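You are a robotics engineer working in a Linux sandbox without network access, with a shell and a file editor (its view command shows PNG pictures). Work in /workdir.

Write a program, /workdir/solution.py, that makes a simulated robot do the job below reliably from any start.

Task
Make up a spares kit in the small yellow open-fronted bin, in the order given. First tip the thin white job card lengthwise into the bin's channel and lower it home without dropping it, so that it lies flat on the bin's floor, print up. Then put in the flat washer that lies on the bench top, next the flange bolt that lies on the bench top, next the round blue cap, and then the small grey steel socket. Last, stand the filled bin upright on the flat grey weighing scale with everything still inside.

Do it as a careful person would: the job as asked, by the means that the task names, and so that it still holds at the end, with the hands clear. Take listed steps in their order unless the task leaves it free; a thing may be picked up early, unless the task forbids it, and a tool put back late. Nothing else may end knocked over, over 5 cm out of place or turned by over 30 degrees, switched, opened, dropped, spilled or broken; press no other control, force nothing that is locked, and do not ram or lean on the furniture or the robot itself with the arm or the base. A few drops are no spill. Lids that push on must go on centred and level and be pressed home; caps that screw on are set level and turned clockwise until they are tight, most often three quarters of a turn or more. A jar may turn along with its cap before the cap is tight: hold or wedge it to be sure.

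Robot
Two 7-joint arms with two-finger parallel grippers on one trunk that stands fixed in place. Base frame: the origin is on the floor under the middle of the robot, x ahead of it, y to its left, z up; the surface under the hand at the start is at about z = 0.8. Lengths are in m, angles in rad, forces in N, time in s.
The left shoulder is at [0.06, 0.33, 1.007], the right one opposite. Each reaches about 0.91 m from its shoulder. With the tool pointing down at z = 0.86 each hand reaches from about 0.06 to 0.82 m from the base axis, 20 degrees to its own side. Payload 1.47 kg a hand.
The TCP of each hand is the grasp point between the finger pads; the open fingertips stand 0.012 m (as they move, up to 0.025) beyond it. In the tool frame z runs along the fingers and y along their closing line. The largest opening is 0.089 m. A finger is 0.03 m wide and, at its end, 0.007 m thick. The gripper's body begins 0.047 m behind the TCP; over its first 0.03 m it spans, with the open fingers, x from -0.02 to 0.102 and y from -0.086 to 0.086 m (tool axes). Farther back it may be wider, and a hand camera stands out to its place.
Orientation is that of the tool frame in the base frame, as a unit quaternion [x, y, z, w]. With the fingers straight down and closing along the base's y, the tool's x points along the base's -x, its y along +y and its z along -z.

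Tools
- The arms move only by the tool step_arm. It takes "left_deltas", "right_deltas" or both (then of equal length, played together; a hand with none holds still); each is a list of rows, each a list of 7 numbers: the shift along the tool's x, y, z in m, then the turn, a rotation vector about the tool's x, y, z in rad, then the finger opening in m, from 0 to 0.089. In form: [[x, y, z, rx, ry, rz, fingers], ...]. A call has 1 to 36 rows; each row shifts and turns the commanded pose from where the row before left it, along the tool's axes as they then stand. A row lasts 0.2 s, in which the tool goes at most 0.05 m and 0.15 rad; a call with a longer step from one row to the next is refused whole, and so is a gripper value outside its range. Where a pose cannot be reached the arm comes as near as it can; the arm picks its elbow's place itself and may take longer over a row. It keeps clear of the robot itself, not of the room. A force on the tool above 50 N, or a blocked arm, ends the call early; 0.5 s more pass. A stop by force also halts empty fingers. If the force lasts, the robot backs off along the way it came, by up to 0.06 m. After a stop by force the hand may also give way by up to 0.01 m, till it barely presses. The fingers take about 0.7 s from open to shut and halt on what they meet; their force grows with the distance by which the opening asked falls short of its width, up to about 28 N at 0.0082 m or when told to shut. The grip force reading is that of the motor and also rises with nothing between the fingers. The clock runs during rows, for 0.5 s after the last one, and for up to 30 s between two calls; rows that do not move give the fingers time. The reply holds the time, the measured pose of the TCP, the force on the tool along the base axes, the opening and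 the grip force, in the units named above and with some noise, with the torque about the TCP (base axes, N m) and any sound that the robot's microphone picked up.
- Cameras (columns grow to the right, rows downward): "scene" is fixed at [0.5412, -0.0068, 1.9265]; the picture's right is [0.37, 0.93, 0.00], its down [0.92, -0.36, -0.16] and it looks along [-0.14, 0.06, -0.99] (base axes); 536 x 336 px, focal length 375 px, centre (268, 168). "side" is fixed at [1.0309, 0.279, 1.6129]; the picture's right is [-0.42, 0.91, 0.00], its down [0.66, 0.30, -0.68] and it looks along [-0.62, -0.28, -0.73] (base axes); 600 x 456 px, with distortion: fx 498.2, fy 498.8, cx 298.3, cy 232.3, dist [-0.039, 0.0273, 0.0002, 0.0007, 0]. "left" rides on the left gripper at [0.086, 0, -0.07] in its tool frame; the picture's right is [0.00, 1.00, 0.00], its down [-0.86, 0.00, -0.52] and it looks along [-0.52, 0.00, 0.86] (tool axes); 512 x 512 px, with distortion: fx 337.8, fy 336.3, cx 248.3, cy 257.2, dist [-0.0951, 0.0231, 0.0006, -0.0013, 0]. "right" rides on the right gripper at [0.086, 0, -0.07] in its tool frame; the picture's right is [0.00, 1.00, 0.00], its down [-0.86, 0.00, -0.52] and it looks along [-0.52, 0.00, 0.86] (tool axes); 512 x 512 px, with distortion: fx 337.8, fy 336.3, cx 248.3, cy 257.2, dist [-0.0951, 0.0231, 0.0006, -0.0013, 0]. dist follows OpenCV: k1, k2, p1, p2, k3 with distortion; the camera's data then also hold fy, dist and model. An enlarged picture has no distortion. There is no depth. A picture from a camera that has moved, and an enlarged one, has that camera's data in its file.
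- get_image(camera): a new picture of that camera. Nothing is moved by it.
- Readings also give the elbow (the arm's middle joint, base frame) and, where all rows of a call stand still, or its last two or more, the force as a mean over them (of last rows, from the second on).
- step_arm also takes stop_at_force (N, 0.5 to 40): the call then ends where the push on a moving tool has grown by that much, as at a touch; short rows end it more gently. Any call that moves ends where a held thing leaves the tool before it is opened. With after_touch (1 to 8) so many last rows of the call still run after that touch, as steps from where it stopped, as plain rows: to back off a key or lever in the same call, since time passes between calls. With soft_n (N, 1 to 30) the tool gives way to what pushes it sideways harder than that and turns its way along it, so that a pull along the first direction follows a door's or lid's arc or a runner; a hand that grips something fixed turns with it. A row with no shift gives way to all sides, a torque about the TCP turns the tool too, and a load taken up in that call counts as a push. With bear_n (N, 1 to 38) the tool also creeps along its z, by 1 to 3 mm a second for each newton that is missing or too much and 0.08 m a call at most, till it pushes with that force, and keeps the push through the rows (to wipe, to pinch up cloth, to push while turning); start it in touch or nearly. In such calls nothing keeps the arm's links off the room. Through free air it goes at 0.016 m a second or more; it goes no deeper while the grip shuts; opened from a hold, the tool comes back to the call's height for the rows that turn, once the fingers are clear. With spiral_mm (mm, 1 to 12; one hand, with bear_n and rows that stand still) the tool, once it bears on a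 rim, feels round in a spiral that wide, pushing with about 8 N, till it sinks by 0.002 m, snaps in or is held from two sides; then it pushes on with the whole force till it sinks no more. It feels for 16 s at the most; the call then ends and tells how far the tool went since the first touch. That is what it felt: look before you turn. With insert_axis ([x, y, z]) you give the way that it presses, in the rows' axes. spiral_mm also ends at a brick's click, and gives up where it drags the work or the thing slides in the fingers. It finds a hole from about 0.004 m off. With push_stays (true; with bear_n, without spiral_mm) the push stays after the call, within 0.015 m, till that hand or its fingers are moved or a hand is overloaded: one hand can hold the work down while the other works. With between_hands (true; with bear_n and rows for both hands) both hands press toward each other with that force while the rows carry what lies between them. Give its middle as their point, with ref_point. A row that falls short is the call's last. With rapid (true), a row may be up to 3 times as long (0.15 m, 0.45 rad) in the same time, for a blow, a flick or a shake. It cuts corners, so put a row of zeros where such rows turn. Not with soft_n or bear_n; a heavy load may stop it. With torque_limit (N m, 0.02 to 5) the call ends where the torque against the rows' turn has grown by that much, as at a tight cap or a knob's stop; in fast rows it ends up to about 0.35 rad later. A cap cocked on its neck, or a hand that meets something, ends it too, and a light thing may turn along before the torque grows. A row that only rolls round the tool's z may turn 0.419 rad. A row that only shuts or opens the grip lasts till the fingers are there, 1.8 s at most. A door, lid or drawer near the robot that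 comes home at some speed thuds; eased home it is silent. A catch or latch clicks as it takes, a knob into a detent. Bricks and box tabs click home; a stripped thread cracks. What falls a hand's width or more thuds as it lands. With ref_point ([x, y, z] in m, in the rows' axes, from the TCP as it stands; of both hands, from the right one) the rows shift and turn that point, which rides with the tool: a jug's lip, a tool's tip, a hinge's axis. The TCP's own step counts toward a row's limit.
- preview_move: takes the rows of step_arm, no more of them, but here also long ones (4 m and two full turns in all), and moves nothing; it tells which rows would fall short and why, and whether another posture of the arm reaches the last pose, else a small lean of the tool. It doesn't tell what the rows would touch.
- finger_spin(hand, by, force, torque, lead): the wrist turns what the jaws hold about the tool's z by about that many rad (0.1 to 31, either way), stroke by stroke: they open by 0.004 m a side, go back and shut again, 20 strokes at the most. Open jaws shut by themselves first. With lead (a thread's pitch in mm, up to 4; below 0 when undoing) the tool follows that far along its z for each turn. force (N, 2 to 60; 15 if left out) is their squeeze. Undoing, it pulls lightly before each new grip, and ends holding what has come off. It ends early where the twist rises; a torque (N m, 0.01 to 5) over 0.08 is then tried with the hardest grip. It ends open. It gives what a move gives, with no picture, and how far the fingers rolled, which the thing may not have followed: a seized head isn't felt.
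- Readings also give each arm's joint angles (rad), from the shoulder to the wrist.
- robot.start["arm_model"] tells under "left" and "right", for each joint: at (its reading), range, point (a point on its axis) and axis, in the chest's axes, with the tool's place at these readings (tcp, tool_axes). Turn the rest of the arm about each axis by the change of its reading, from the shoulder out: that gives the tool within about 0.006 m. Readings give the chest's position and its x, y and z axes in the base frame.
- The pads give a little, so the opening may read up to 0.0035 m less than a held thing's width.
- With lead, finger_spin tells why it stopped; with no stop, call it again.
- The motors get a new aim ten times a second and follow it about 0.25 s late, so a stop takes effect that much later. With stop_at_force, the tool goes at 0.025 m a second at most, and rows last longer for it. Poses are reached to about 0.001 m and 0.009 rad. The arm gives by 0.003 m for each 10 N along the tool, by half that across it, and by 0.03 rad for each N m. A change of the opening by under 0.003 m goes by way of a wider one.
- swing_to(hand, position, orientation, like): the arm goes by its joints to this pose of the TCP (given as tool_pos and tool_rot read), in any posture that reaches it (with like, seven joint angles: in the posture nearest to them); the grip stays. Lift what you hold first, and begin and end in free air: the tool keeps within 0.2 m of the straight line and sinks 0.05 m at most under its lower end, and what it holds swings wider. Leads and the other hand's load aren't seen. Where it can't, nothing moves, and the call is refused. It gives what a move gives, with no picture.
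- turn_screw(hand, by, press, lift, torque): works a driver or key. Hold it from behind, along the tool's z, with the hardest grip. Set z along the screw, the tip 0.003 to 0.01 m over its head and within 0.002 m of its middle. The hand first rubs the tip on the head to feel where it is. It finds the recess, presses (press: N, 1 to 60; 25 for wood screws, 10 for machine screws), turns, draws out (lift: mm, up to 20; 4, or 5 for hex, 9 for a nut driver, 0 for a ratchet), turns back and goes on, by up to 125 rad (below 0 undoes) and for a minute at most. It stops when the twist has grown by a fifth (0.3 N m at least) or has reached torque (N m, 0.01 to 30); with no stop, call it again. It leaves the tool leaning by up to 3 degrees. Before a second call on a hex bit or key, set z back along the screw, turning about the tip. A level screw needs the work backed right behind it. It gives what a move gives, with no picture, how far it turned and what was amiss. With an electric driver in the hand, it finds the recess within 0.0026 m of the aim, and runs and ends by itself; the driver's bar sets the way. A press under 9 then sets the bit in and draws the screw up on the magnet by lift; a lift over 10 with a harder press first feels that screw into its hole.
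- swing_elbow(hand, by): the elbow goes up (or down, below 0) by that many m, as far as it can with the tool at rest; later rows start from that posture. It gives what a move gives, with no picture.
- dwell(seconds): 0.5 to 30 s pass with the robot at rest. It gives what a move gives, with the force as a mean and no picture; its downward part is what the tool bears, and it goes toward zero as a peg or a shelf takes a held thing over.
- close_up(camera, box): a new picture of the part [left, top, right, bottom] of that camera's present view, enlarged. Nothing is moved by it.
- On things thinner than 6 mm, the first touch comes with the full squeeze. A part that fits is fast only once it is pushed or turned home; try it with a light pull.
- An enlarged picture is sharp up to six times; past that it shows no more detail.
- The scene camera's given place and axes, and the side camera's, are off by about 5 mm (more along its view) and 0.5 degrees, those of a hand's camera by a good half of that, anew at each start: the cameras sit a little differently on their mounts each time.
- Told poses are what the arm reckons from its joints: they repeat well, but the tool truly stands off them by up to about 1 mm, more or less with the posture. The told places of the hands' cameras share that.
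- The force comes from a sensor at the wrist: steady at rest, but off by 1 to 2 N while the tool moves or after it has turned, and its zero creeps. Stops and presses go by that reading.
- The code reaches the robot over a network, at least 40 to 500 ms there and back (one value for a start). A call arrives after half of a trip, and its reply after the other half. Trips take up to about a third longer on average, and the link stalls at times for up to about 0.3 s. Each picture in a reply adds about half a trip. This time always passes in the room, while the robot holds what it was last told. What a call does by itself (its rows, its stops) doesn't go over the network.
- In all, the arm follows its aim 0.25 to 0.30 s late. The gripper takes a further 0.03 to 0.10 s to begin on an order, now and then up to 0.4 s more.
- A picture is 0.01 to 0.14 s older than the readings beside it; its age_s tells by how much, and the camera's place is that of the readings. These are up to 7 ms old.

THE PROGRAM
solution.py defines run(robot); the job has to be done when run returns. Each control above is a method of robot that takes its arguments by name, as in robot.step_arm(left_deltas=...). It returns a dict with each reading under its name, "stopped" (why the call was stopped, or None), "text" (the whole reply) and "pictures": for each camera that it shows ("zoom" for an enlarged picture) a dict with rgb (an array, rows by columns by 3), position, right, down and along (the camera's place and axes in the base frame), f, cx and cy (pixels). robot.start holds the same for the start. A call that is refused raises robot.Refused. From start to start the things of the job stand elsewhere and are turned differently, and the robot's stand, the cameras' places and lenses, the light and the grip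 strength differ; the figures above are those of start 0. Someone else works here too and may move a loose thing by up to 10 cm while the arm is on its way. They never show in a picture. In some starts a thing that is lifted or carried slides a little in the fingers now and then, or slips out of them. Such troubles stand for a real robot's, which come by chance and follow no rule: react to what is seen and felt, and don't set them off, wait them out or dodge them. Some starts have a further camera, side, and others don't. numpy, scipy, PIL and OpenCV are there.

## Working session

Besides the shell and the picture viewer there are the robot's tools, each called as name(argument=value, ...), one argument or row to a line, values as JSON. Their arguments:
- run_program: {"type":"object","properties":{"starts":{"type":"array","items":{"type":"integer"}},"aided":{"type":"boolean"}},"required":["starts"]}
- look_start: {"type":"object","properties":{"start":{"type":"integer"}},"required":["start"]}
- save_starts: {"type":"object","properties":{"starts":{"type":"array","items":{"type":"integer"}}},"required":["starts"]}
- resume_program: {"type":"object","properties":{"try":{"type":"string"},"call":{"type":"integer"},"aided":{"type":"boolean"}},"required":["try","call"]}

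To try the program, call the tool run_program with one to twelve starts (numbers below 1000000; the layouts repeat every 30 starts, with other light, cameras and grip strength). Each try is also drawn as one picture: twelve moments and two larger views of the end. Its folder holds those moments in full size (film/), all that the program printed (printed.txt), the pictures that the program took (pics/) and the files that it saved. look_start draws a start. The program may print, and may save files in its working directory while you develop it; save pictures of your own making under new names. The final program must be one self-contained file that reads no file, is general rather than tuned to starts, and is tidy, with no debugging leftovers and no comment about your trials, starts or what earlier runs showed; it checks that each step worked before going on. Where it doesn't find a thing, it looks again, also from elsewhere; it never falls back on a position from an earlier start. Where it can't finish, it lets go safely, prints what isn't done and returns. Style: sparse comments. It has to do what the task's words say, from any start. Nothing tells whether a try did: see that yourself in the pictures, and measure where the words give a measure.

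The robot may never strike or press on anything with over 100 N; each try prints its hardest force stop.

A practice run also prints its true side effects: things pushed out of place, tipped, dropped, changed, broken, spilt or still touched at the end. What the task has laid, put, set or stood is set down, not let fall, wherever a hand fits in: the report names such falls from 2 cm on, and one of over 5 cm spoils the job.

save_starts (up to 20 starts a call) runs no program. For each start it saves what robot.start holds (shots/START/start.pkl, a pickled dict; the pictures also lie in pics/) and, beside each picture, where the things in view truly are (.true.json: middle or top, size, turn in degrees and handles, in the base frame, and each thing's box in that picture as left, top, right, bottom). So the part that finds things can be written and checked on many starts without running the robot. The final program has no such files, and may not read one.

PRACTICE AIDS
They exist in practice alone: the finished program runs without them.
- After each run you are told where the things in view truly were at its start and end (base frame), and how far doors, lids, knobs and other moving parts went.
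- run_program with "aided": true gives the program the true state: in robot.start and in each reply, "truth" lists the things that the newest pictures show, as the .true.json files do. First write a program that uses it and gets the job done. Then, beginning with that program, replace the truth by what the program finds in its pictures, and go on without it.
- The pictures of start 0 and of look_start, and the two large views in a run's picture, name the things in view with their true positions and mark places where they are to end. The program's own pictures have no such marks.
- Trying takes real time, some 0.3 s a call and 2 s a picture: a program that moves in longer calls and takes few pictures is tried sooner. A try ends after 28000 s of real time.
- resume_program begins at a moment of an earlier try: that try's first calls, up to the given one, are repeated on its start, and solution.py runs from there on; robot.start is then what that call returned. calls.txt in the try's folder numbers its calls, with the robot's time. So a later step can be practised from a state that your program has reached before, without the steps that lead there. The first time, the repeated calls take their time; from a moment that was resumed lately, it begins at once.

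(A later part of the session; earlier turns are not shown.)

run_program(
  starts=[157,158,159,160,161,162,163,164,165,166,167,168],
)

```text
start 157: the program ran to its end; ended at 726 s after 381 calls; force stops 0; side effects: none; picture: runs/055_start157/film.png
truly, at the start (base frame, m): job card middle [0.495, 0.413, 0.8], turned 79.0 degrees; small bolt bin top [0.551, 0.123, 0.804], turned -163.0 degrees; washer middle [0.418, 0.241, 0.801], turned -77.0 degrees; flange bolt middle [0.426, 0.154, 0.808], turned -160.0 degrees; new breather cap middle [0.664, 0.177, 0.808], turned -138.0 degrees; socket middle [0.68, 0.28, 0.814], turned -106.0 degrees; small bolt bin middle [0.55, 0.125, 0.837], turned -163.0 degrees; bench scale middle [0.419, -0.088, 0.809], turned 97.0 degrees; bench scale tare button middle [0.498, -0.023, 0.819], slid to -0.0 (shut 0.0, open 0.002)
truly, at the end (base frame, m): job card middle [0.408, -0.09, 0.822], turned 174.0 degrees; small bolt bin top [0.419, -0.086, 0.822], turned 84.0 degrees; washer middle [0.453, -0.115, 0.823], turned 85.0 degrees; flange bolt middle [0.406, -0.072, 0.83], turned -6.0 degrees; new breather cap middle [0.457, -0.07, 0.83], turned 126.0 degrees; socket middle [0.421, -0.107, 0.836], turned 85.0 degrees; small bolt bin middle [0.421, -0.087, 0.855], turned 84.0 degrees; bench scale middle [0.419, -0.088, 0.809], turned 97.0 degrees
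truly, parts that move: bench scale tare button slides from 0 (shut) to 2 (open) mm: -0 at the start, -0 to -0 on the way, -0 at the end; nutrunner trigger slides from 0 (shut) to 4 (open) mm: -0 at the start, -0 to -0 on the way, -0 at the end; left bench drawer slides from 0 (shut) to 380 (open) mm: 0 at the start, 0 to 0 on the way, 0 at the end
Trying again: the fingers missed the washer.
Trying again: the washer slipped out of the fingers.

start 158: the program ran to its end; ended at 451 s after 230 calls; force stops 0; side effects: none; picture: runs/055_start158/film.png
truly, at the start (base frame, m): job card middle [0.395, 0.119, 0.8], turned 0.0 degrees; small bolt bin top [0.593, 0.038, 0.804], turned -163.0 degrees; washer middle [0.431, 0.01, 0.801], turned -152.0 degrees; flange bolt middle [0.418, -0.135, 0.808], turned 142.0 degrees; new breather cap middle [0.507, 0.212, 0.808], turned 26.0 degrees; socket middle [0.704, 0.145, 0.814], turned 148.0 degrees; small bolt bin middle [0.592, 0.04, 0.837], turned -163.0 degrees; bench scale middle [0.515, -0.3, 0.809], turned -74.0 degrees; bench scale tare button middle [0.448, -0.377, 0.819], slid to -0.0 (shut 0.0, open 0.002); rubber stamp middle [0.68, -0.269, 0.839], turned -90.0 degrees
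truly, at the end (base frame, m): job card middle [0.528, -0.299, 0.822], turned 3.0 degrees; small bolt bin top [0.518, -0.301, 0.822], turned -87.0 degrees; washer middle [0.484, -0.283, 0.823], turned -28.0 degrees; flange bolt middle [0.536, -0.311, 0.83], turned -177.0 degrees; new breather cap middle [0.485, -0.324, 0.83], turned 178.0 degrees; socket middle [0.515, -0.28, 0.836], turned -88.0 degrees; small bolt bin middle [0.516, -0.301, 0.855], turned -87.0 degrees; bench scale middle [0.515, -0.3, 0.809], turned -74.0 degrees; bench scale tare button middle [0.448, -0.377, 0.819], slid to -0.0 (shut 0.0, open 0.002)
truly, parts that move: bench scale tare button slides from 0 (shut) to 2 (open) mm: -0 at the start, -0 to -0 on the way, -0 at the end; nutrunner trigger slides from 0 (shut) to 4 (open) mm: -0 at the start, -0 to -0 on the way, -0 at the end; left bench drawer slides from 0 (shut) to 380 (open) mm: 0 at the start, 0 to 0 on the way, 0 at the end

start 159: the program ran to its end; ended at 570 s after 321 calls; force stops 0; side effects: none; picture: runs/055_start159/film.png
truly, at the start (base frame, m): job card middle [0.464, 0.342, 0.8], turned -162.0 degrees; small bolt bin top [0.508, 0.065, 0.804], turned 112.0 degrees; washer middle [0.371, 0.186, 0.801], turned -96.0 degrees; flange bolt middle [0.484, -0.129, 0.808], turned -74.0 degrees; new breather cap middle [0.604, 0.184, 0.808], turned 22.0 degrees; socket middle [0.585, 0.281, 0.814], turned 66.0 degrees; small bolt bin middle [0.51, 0.066, 0.837], turned 112.0 degrees; bench scale middle [0.418, -0.348, 0.809], turned -158.0 degrees; bench scale tare button middle [0.335, -0.289, 0.819], slid to -0.0 (shut 0.0, open 0.002); rubber stamp middle [0.589, -0.3, 0.839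], turned -90.0 degrees; sponge middle [0.7, 0.0, 0.816]
truly, at the end (base frame, m): job card middle [0.423, -0.36, 0.822], turned 99.0 degrees; small bolt bin top [0.42, -0.35, 0.822], turned -171.0 degrees; washer middle [0.433, -0.31, 0.823], turned 69.0 degrees; flange bolt middle [0.409, -0.365, 0.83], turned 98.0 degrees; new breather cap middle [0.396, -0.317, 0.83], turned 150.0 degrees; socket middle [0.44, -0.342, 0.836], turned -172.0 degrees; small bolt bin middle [0.42, -0.348, 0.855], turned -171.0 degrees; bench scale middle [0.418, -0.348, 0.809], turned -158.0 degrees
truly, parts that move: bench scale tare button slides from 0 (shut) to 2 (open) mm: -0 at the start, -0 to -0 on the way, -0 at the end; nutrunner trigger slides from 0 (shut) to 4 (open) mm: -0 at the start, -0 to -0 on the way, -0 at the end; left bench drawer slides from 0 (shut) to 380 (open) mm: 0 at the start, 0 to 0 on the way, 0 at the end

start 160: the program ran to its end; ended at 799 s after 389 calls; force stops 0; side effects: none; picture: runs/055_start160/film.png
truly, at the start (base frame, m): job card middle [0.375, 0.568, 0.8], turned -64.0 degrees; small bolt bin top [0.599, 0.24, 0.804], turned 173.0 degrees; washer middle [0.319, 0.315, 0.801], turned 74.0 degrees; flange bolt middle [0.296, 0.154, 0.808], turned 72.0 degrees; new breather cap middle [0.407, 0.312, 0.808], turned -60.0 degrees; socket middle [0.626, 0.374, 0.814], turned 34.0 degrees; small bolt bin middle [0.599, 0.242, 0.837], turned 173.0 degrees; bench scale middle [0.397, -0.058, 0.809], turned 88.0 degrees; bench scale tare button middle [0.485, -0.007, 0.819], slid to -0.0 (shut 0.0, open 0.002); rubber stamp middle [0.58, -0.057, 0.839], turned -90.0 degrees
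truly, at the end (base frame, m): job card middle [0.411, -0.062, 0.822], turned -15.0 degrees; small bolt bin top [0.401, -0.059, 0.822], turned -105.0 degrees; washer middle [0.37, -0.028, 0.823], turned -105.0 degrees; flange bolt middle [0.412, -0.075, 0.83], turned 164.0 degrees; new breather cap middle [0.363, -0.067, 0.83], turned 90.0 degrees; socket middle [0.403, -0.037, 0.836], turned -165.0 degrees; small bolt bin middle [0.399, -0.059, 0.855], turned -105.0 degrees; bench scale middle [0.397, -0.058, 0.809], turned 88.0 degrees
truly, parts that move: bench scale tare button slides from 0 (shut) to 2 (open) mm: -0 at the start, -0 to -0 on the way, -0 at the end; nutrunner trigger slides from 0 (shut) to 4 (open) mm: -0 at the start, -0 to -0 on the way, -0 at the end; left bench drawer slides from 0 (shut) to 380 (open) mm: 0 at the start, 0 to 0 on the way, 0 at the end
Trying again: the fingers missed the washer.
Trying again: the washer slipped out of the fingers.

start 161: the program ran to its end; ended at 620 s after 305 calls; force stops 0; side effects: none; picture: runs/055_start161/film.png
truly, at the start (base frame, m): job card middle [0.443, 0.349, 0.8], turned -162.0 degrees; small bolt bin top [0.607, 0.11, 0.804], turned -126.0 degrees; washer middle [0.265, 0.158, 0.801], turned 147.0 degrees; flange bolt middle [0.316, 0.212, 0.808], turned 82.0 degrees; new breather cap middle [0.372, 0.153, 0.808], turned -150.0 degrees; socket middle [0.484, 0.46, 0.814], turned 141.0 degrees; small bolt bin middle [0.605, 0.111, 0.837], turned -126.0 degrees; bench scale middle [0.451, -0.307, 0.809], turned -173.0 degrees; front left nut middle [0.784, 0.412, 0.929], turned -90.0 degrees; bench scale tare button middle [0.386, -0.228, 0.819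], slid to -0.0 (shut 0.0, open 0.002); old breather cap middle [0.798, 0.32, 0.94], turned -90.0 degrees; rubber stamp middle [0.58, -0.205, 0.839], turned -90.0 degrees; front right nut middle [0.784, 0.228, 0.929], turned -90.0 degrees; sponge middle [0.65, -0.05, 0.816]; left bench drawer middle [0.444, 0.25, 0.675], slid to 0.0 (shut 0.0, open 0.38)
truly, at the end (base frame, m): job card middle [0.449, -0.318, 0.822], turned 85.0 degrees; small bolt bin top [0.451, -0.308, 0.822], turned 175.0 degrees; washer middle [0.476, -0.274, 0.823], turned 115.0 degrees; flange bolt middle [0.436, -0.321, 0.83], turned 85.0 degrees; new breather cap middle [0.434, -0.271, 0.83], turned 99.0 degrees; socket middle [0.473, -0.307, 0.836], turned -6.0 degrees; small bolt bin middle [0.451, -0.306, 0.855], turned 175.0 degrees; bench scale middle [0.451, -0.307, 0.809], turned -173.0 degrees; main battery pack middle [0.67, -0.51, 1.112], turned -90.0 degrees
truly, parts that move: bench scale tare button slides from 0 (shut) to 2 (open) mm: -0 at the start, -0 to -0 on the way, -0 at the end; left bench drawer slides from 0 (shut) to 380 (open) mm: 0 at the start, 0 to 0 on the way, 0 at the end; nutrunner trigger slides from 0 (shut) to 4 (open) mm: -0 at the start, -0 to -0 on the way, -0 at the end

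start 162: the program ran to its end; ended at 579 s after 308 calls; force stops 0; side effects: none; picture: runs/055_start162/film.png
truly, at the start (base frame, m): job card middle [0.519, 0.407, 0.8], turned 57.0 degrees; small bolt bin top [0.57, 0.0, 0.804], turned 180.0 degrees; washer middle [0.589, 0.154, 0.801], turned -83.0 degrees; flange bolt middle [0.326, 0.117, 0.808], turned -35.0 degrees; new breather cap middle [0.468, 0.075, 0.808], turned -179.0 degrees; socket middle [0.629, 0.235, 0.814], turned 106.0 degrees; small bolt bin middle [0.57, 0.002, 0.837], turned 180.0 degrees; bench scale middle [0.405, -0.351, 0.809], turned -85.0 degrees; bench scale tare button middle [0.324, -0.413, 0.819], slid to -0.0 (shut 0.0, open 0.002); sponge middle [0.7, 0.0, 0.816]
truly, at the end (base frame, m): job card middle [0.415, -0.354, 0.822], turned -7.0 degrees; small bolt bin top [0.405, -0.351, 0.822], turned -97.0 degrees; washer middle [0.373, -0.329, 0.823], turned 22.0 degrees; flange bolt middle [0.419, -0.364, 0.83], turned 173.0 degrees; new breather cap middle [0.369, -0.367, 0.83], turned -20.0 degrees; socket middle [0.406, -0.331, 0.836], turned -108.0 degrees; small bolt bin middle [0.403, -0.351, 0.855], turned -97.0 degrees; bench scale middle [0.405, -0.351, 0.809], turned -85.0 degrees; bench scale tare button middle [0.324, -0.413, 0.819], slid to -0.0 (shut 0.0, open 0.002)
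truly, parts that move: bench scale tare button slides from 0 (shut) to 2 (open) mm: -0 at the start, -0 to -0 on the way, -0 at the end; left bench drawer slides from 0 (shut) to 380 (open) mm: 0 at the start, 0 to 0 on the way, 0 at the end

start 163: the program ran to its end; ended at 612 s after 319 calls; force stops 0; side effects: none; picture: runs/055_start163/film.png
truly, at the start (base frame, m): job card middle [0.457, 0.27, 0.8], turned 177.0 degrees; small bolt bin top [0.408, 0.123, 0.804], turned -72.0 degrees; washer middle [0.474, -0.166, 0.801], turned 137.0 degrees; flange bolt middle [0.402, -0.192, 0.808], turned -36.0 degrees; new breather cap middle [0.539, 0.341, 0.808], turned -98.0 degrees; socket middle [0.526, 0.076, 0.814], turned 136.0 degrees; small bolt bin middle [0.406, 0.122, 0.837], turned -72.0 degrees; bench scale middle [0.393, -0.394, 0.809], turned -89.0 degrees; rubber stamp middle [0.586, -0.35, 0.839], turned -90.0 degrees; bench scale tare button middle [0.308, -0.45, 0.819], slid to -0.0 (shut 0.0, open 0.002)
truly, at the end (base frame, m): job card middle [0.404, -0.397, 0.822], turned 167.0 degrees; small bolt bin top [0.396, -0.394, 0.822], turned -103.0 degrees; washer middle [0.363, -0.367, 0.823], turned 17.0 degrees; flange bolt middle [0.406, -0.413, 0.83], turned 167.0 degrees; new breather cap middle [0.358, -0.408, 0.83], turned 52.0 degrees; socket middle [0.397, -0.374, 0.836], turned 17.0 degrees; small bolt bin middle [0.394, -0.393, 0.855], turned -103.0 degrees; bench scale middle [0.393, -0.394, 0.809], turned -89.0 degrees; bench scale tare button middle [0.308, -0.45, 0.819], slid to -0.0 (shut 0.0, open 0.002)
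truly, parts that move: bench scale tare button slides from 0 (shut) to 2 (open) mm: -0 at the start, -0 to -0 on the way, -0 at the end; nutrunner trigger slides from 0 (shut) to 4 (open) mm: -0 at the start, -0 to -0 on the way, -0 at the end; left bench drawer slides from 0 (shut) to 380 (open) mm: 0 at the start, 0 to 0 on the way, 0 at the end; right bench drawer slides from 0 (shut) to 380 (open) mm: 0 at the start, 0 to 0 on the way, 0 at the end
Trying again: the fingers missed the washer.

start 164: the program ran to its end; ended at 708 s after 349 calls; force stops 0; side effects: none; picture: runs/055_start164/film.png
truly, at the start (base frame, m): job card middle [0.392, 0.428, 0.8], turned 89.0 degrees; small bolt bin top [0.45, 0.155, 0.804], turned -88.0 degrees; washer middle [0.472, 0.261, 0.801], turned 160.0 degrees; flange bolt middle [0.61, 0.065, 0.808], turned -124.0 degrees; new breather cap middle [0.507, 0.458, 0.808], turned 170.0 degrees; socket middle [0.685, 0.077, 0.814], turned -89.0 degrees; small bolt bin middle [0.448, 0.155, 0.837], turned -88.0 degrees; bench scale middle [0.46, -0.16, 0.809], turned 163.0 degrees; bench scale tare button middle [0.432, -0.062, 0.819], slid to -0.0 (shut 0.0, open 0.002)
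truly, at the end (base frame, m): job card middle [0.465, -0.149, 0.822], turned 61.0 degrees; small bolt bin top [0.461, -0.159, 0.822], turned -29.0 degrees; washer middle [0.424, -0.181, 0.823], turned -149.0 degrees; flange bolt middle [0.477, -0.153, 0.83], turned -119.0 degrees; new breather cap middle [0.459, -0.199, 0.83], turned 81.0 degrees; socket middle [0.438, -0.154, 0.836], turned -163.0 degrees; small bolt bin middle [0.46, -0.16, 0.855], turned -29.0 degrees; bench scale middle [0.46, -0.16, 0.809], turned 163.0 degrees
truly, parts that move: bench scale tare button slides from 0 (shut) to 2 (open) mm: -0 at the start, -0 to -0 on the way, -0 at the end; left bench drawer slides from 0 (shut) to 380 (open) mm: 0 at the start, 0 to 0 on the way, 0 at the end
Trying again: the fingers missed the socket.

start 165: the program ran to its end; ended at 574 s after 297 calls; force stops 0; side effects: none; picture: runs/055_start165/film.png
truly, at the start (base frame, m): job card middle [0.467, 0.125, 0.8], turned 47.0 degrees; small bolt bin top [0.624, 0.013, 0.804], turned -5.0 degrees; washer middle [0.581, 0.165, 0.801], turned 109.0 degrees; flange bolt middle [0.452, -0.063, 0.808], turned -98.0 degrees; new breather cap middle [0.642, 0.161, 0.808], turned -98.0 degrees; socket middle [0.544, 0.248, 0.814], turned 61.0 degrees; small bolt bin middle [0.624, 0.011, 0.837], turned -5.0 degrees; bench scale middle [0.524, -0.351, 0.809], turned -72.0 degrees
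truly, at the end (base frame, m): job card middle [0.536, -0.35, 0.822], turned 5.0 degrees; small bolt bin top [0.525, -0.35, 0.822], turned -85.0 degrees; washer middle [0.487, -0.336, 0.823], turned 35.0 degrees; flange bolt middle [0.541, -0.365, 0.83], turned 4.0 degrees; new breather cap middle [0.493, -0.374, 0.83], turned 101.0 degrees; socket middle [0.52, -0.329, 0.836], turned -113.0 degrees; small bolt bin middle [0.523, -0.35, 0.855], turned -85.0 degrees; bench scale middle [0.524, -0.351, 0.809], turned -72.0 degrees; bench scale tare button middle [0.46, -0.43, 0.819], slid to -0.0 (shut 0.0, open 0.002)
truly, parts that move: bench scale tare button slides from 0 (shut) to 2 (open) mm: -0 at the start, -0 to -0 on the way, -0 at the end; nutrunner trigger slides from 0 (shut) to 4 (open) mm: -0 at the start, -0 to -0 on the way, -0 at the end; left bench drawer slides from 0 (shut) to 380 (open) mm: 0 at the start, 0 to 0 on the way, 0 at the end

start 166: the program ran to its end; ended at 574 s after 280 calls; force stops 0; side effects: none; picture: runs/055_start166/film.png
truly, at the start (base frame, m): job card middle [0.412, 0.477, 0.8], turned -131.0 degrees; small bolt bin top [0.681, 0.172, 0.804], turned -78.0 degrees; washer middle [0.492, 0.16, 0.801], turned 87.0 degrees; flange bolt middle [0.349, 0.065, 0.808], turned 151.0 degrees; new breather cap middle [0.442, 0.167, 0.808], turned 43.0 degrees; socket middle [0.629, 0.475, 0.814], turned 25.0 degrees; small bolt bin middle [0.679, 0.171, 0.837], turned -78.0 degrees; bench scale middle [0.439, -0.108, 0.809], turned -157.0 degrees; bench scale tare button middle [0.355, -0.05, 0.819], slid to -0.0 (shut 0.0, open 0.002); rubber stamp middle [0.63, -0.165, 0.839], turned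 -90.0 degrees; sponge middle [0.7, 0.05, 0.816]
truly, at the end (base frame, m): job card middle [0.44, -0.095, 0.822], turned -81.0 degrees; small bolt bin top [0.44, -0.106, 0.822], turned 9.0 degrees; washer middle [0.423, -0.144, 0.823], turned -52.0 degrees; flange bolt middle [0.449, -0.09, 0.83], turned -81.0 degrees; new breather cap middle [0.464, -0.139, 0.83], turned -127.0 degrees; socket middle [0.419, -0.112, 0.836], turned 152.0 degrees; small bolt bin middle [0.44, -0.108, 0.855], turned 9.0 degrees; bench scale middle [0.439, -0.108, 0.809], turned -157.0 degrees
truly, parts that move: bench scale tare button slides from 0 (shut) to 2 (open) mm: -0 at the start, -0 to -0 on the way, -0 at the end; nutrunner trigger slides from 0 (shut) to 4 (open) mm: -0 at the start, -0 to -0 on the way, -0 at the end; left bench drawer slides from 0 (shut) to 380 (open) mm: 0 at the start, 0 to 0 on the way, 0 at the end

start 167: the program ran to its end; ended at 543 s after 261 calls; force stops 0; side effects: none; picture: runs/055_start167/film.png
truly, at the start (base frame, m): job card middle [0.393, 0.608, 0.8], turned -37.0 degrees; small bolt bin top [0.572, 0.382, 0.804], turned -48.0 degrees; washer middle [0.487, 0.031, 0.801], turned 14.0 degrees; flange bolt middle [0.471, 0.25, 0.808], turned 71.0 degrees; new breather cap middle [0.616, 0.178, 0.808], turned 77.0 degrees; socket middle [0.532, 0.546, 0.814], turned -92.0 degrees; small bolt bin middle [0.571, 0.381, 0.837], turned -48.0 degrees; bench scale middle [0.399, -0.139, 0.809], turned -109.0 degrees; bench scale tare button middle [0.3, -0.163, 0.819], slid to -0.0 (shut 0.0, open 0.002); rubber stamp middle [0.63, -0.117, 0.839], turned -90.0 degrees; sponge middle [0.7, 0.0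, 0.816]
truly, at the end (base frame, m): job card middle [0.407, -0.149, 0.822], turned -33.0 degrees; small bolt bin top [0.4, -0.141, 0.822], turned -123.0 degrees; washer middle [0.381, -0.105, 0.823], turned 116.0 degrees; flange bolt middle [0.406, -0.161, 0.83], turned 146.0 degrees; new breather cap middle [0.359, -0.14, 0.83], turned 134.0 degrees; socket middle [0.409, -0.122, 0.836], turned -95.0 degrees; small bolt bin middle [0.399, -0.14, 0.855], turned -123.0 degrees; bench scale middle [0.399, -0.139, 0.809], turned -109.0 degrees
truly, parts that move: bench scale tare button slides from 0 (shut) to 2 (open) mm: -0 at the start, -0 to -0 on the way, -0 at the end; left bench drawer slides from 0 (shut) to 380 (open) mm: 0 at the start, 0 to 0 on the way, 0 at the end

start 168: the program ran to its end; ended at 595 s after 318 calls; force stops 0; side effects: none; picture: runs/055_start168/film.png
truly, at the start (base frame, m): job card middle [0.365, 0.603, 0.8], turned 49.0 degrees; small bolt bin top [0.498, 0.165, 0.804], turned 26.0 degrees; washer middle [0.343, 0.235, 0.801], turned -155.0 degrees; flange bolt middle [0.465, 0.302, 0.808], turned 79.0 degrees; new breather cap middle [0.609, 0.474, 0.808], turned -80.0 degrees; socket middle [0.448, 0.372, 0.814], turned 111.0 degrees; small bolt bin middle [0.499, 0.163, 0.837], turned 26.0 degrees; bench scale middle [0.402, -0.07, 0.809], turned -109.0 degrees; bench scale tare button middle [0.303, -0.094, 0.819], slid to -0.0 (shut 0.0, open 0.002); rubber stamp middle [0.58, -0.115, 0.839], turned -90.0 degrees; front left nut middle [0.784, 0.512, 0.929], turned -90.0 degrees; old breather cap middle [0.798, 0.42, 0.94], turned -90.0 degrees; sponge middle [0.65, 0.05, 0.816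]; front right nut middle [0.784, 0.328, 0.929], turned -90.0 degrees; left bench drawer middle [0.444, 0.35, 0.675], slid to 0.0 (shut 0.0, open 0.38)
truly, at the end (base frame, m): job card middle [0.395, -0.061, 0.822], turned 149.0 degrees; small bolt bin top [0.403, -0.069, 0.822], turned 59.0 degrees; washer middle [0.423, -0.104, 0.823], turned -61.0 degrees; flange bolt middle [0.398, -0.05, 0.83], turned -31.0 degrees; new breather cap middle [0.444, -0.068, 0.83], turned 37.0 degrees; socket middle [0.395, -0.088, 0.836], turned -103.0 degrees; small bolt bin middle [0.404, -0.07, 0.855], turned 59.0 degrees; bench scale middle [0.402, -0.07, 0.809], turned -109.0 degrees
truly, parts that move: bench scale tare button slides from 0 (shut) to 2 (open) mm: -0 at the start, -0 to -0 on the way, -0 at the end; left bench drawer slides from 0 (shut) to 380 (open) mm: 0 at the start, 0 to 0 on the way, 0 at the end; nutrunner trigger slides from 0 (shut) to 4 (open) mm: -0 at the start, -0 to -0 on the way, -0 at the end
Trying again: the bin isn't where it was.
```

```bash
cd /workdir; for s in 157 160 163 164 168; do echo == $s; cat runs/055_start$s/printed.txt; done; ls runs/055_start157; head -30 runs/055_start157/calls.txt | cut -c1-200
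```

```text
== 157
Trying again: the fingers missed the washer.
Trying again: the washer slipped out of the fingers.
== 160
Trying again: the fingers missed the washer.
Trying again: the washer slipped out of the fingers.
== 163
Trying again: the fingers missed the washer.
== 164
Trying again: the fingers missed the socket.
== 168
Trying again: the bin isn't where it was.
calls.txt
film
film.png
pics
printed.txt
solution.py
1 4.5 s step_arm
2 7.0 s swing_to
3 7.9 s step_arm
4 11.7 s step_arm
5 11.8 s get_image
6 14.0 s step_arm
7 14.2 s get_image
8 16.4 s step_arm
9 18.0 s swing_to
10 18.1 s get_image
11 21.6 s step_arm
12 21.7 s get_image
13 27.9 s step_arm
14 29.5 s swing_to
15 29.6 s get_image
16 34.3 s step_arm
17 36.0 s swing_to
18 36.9 s step_arm
19 39.6 s step_arm
20 39.8 s get_image
21 43.8 s step_arm
22 45.1 s swing_to
23 45.2 s get_image
24 48.9 s step_arm
25 51.2 s swing_to
26 51.4 s get_image
27 55.4 s step_arm
28 55.5 s get_image
29 58.8 s step_arm
30 61.0 s swing_to
```

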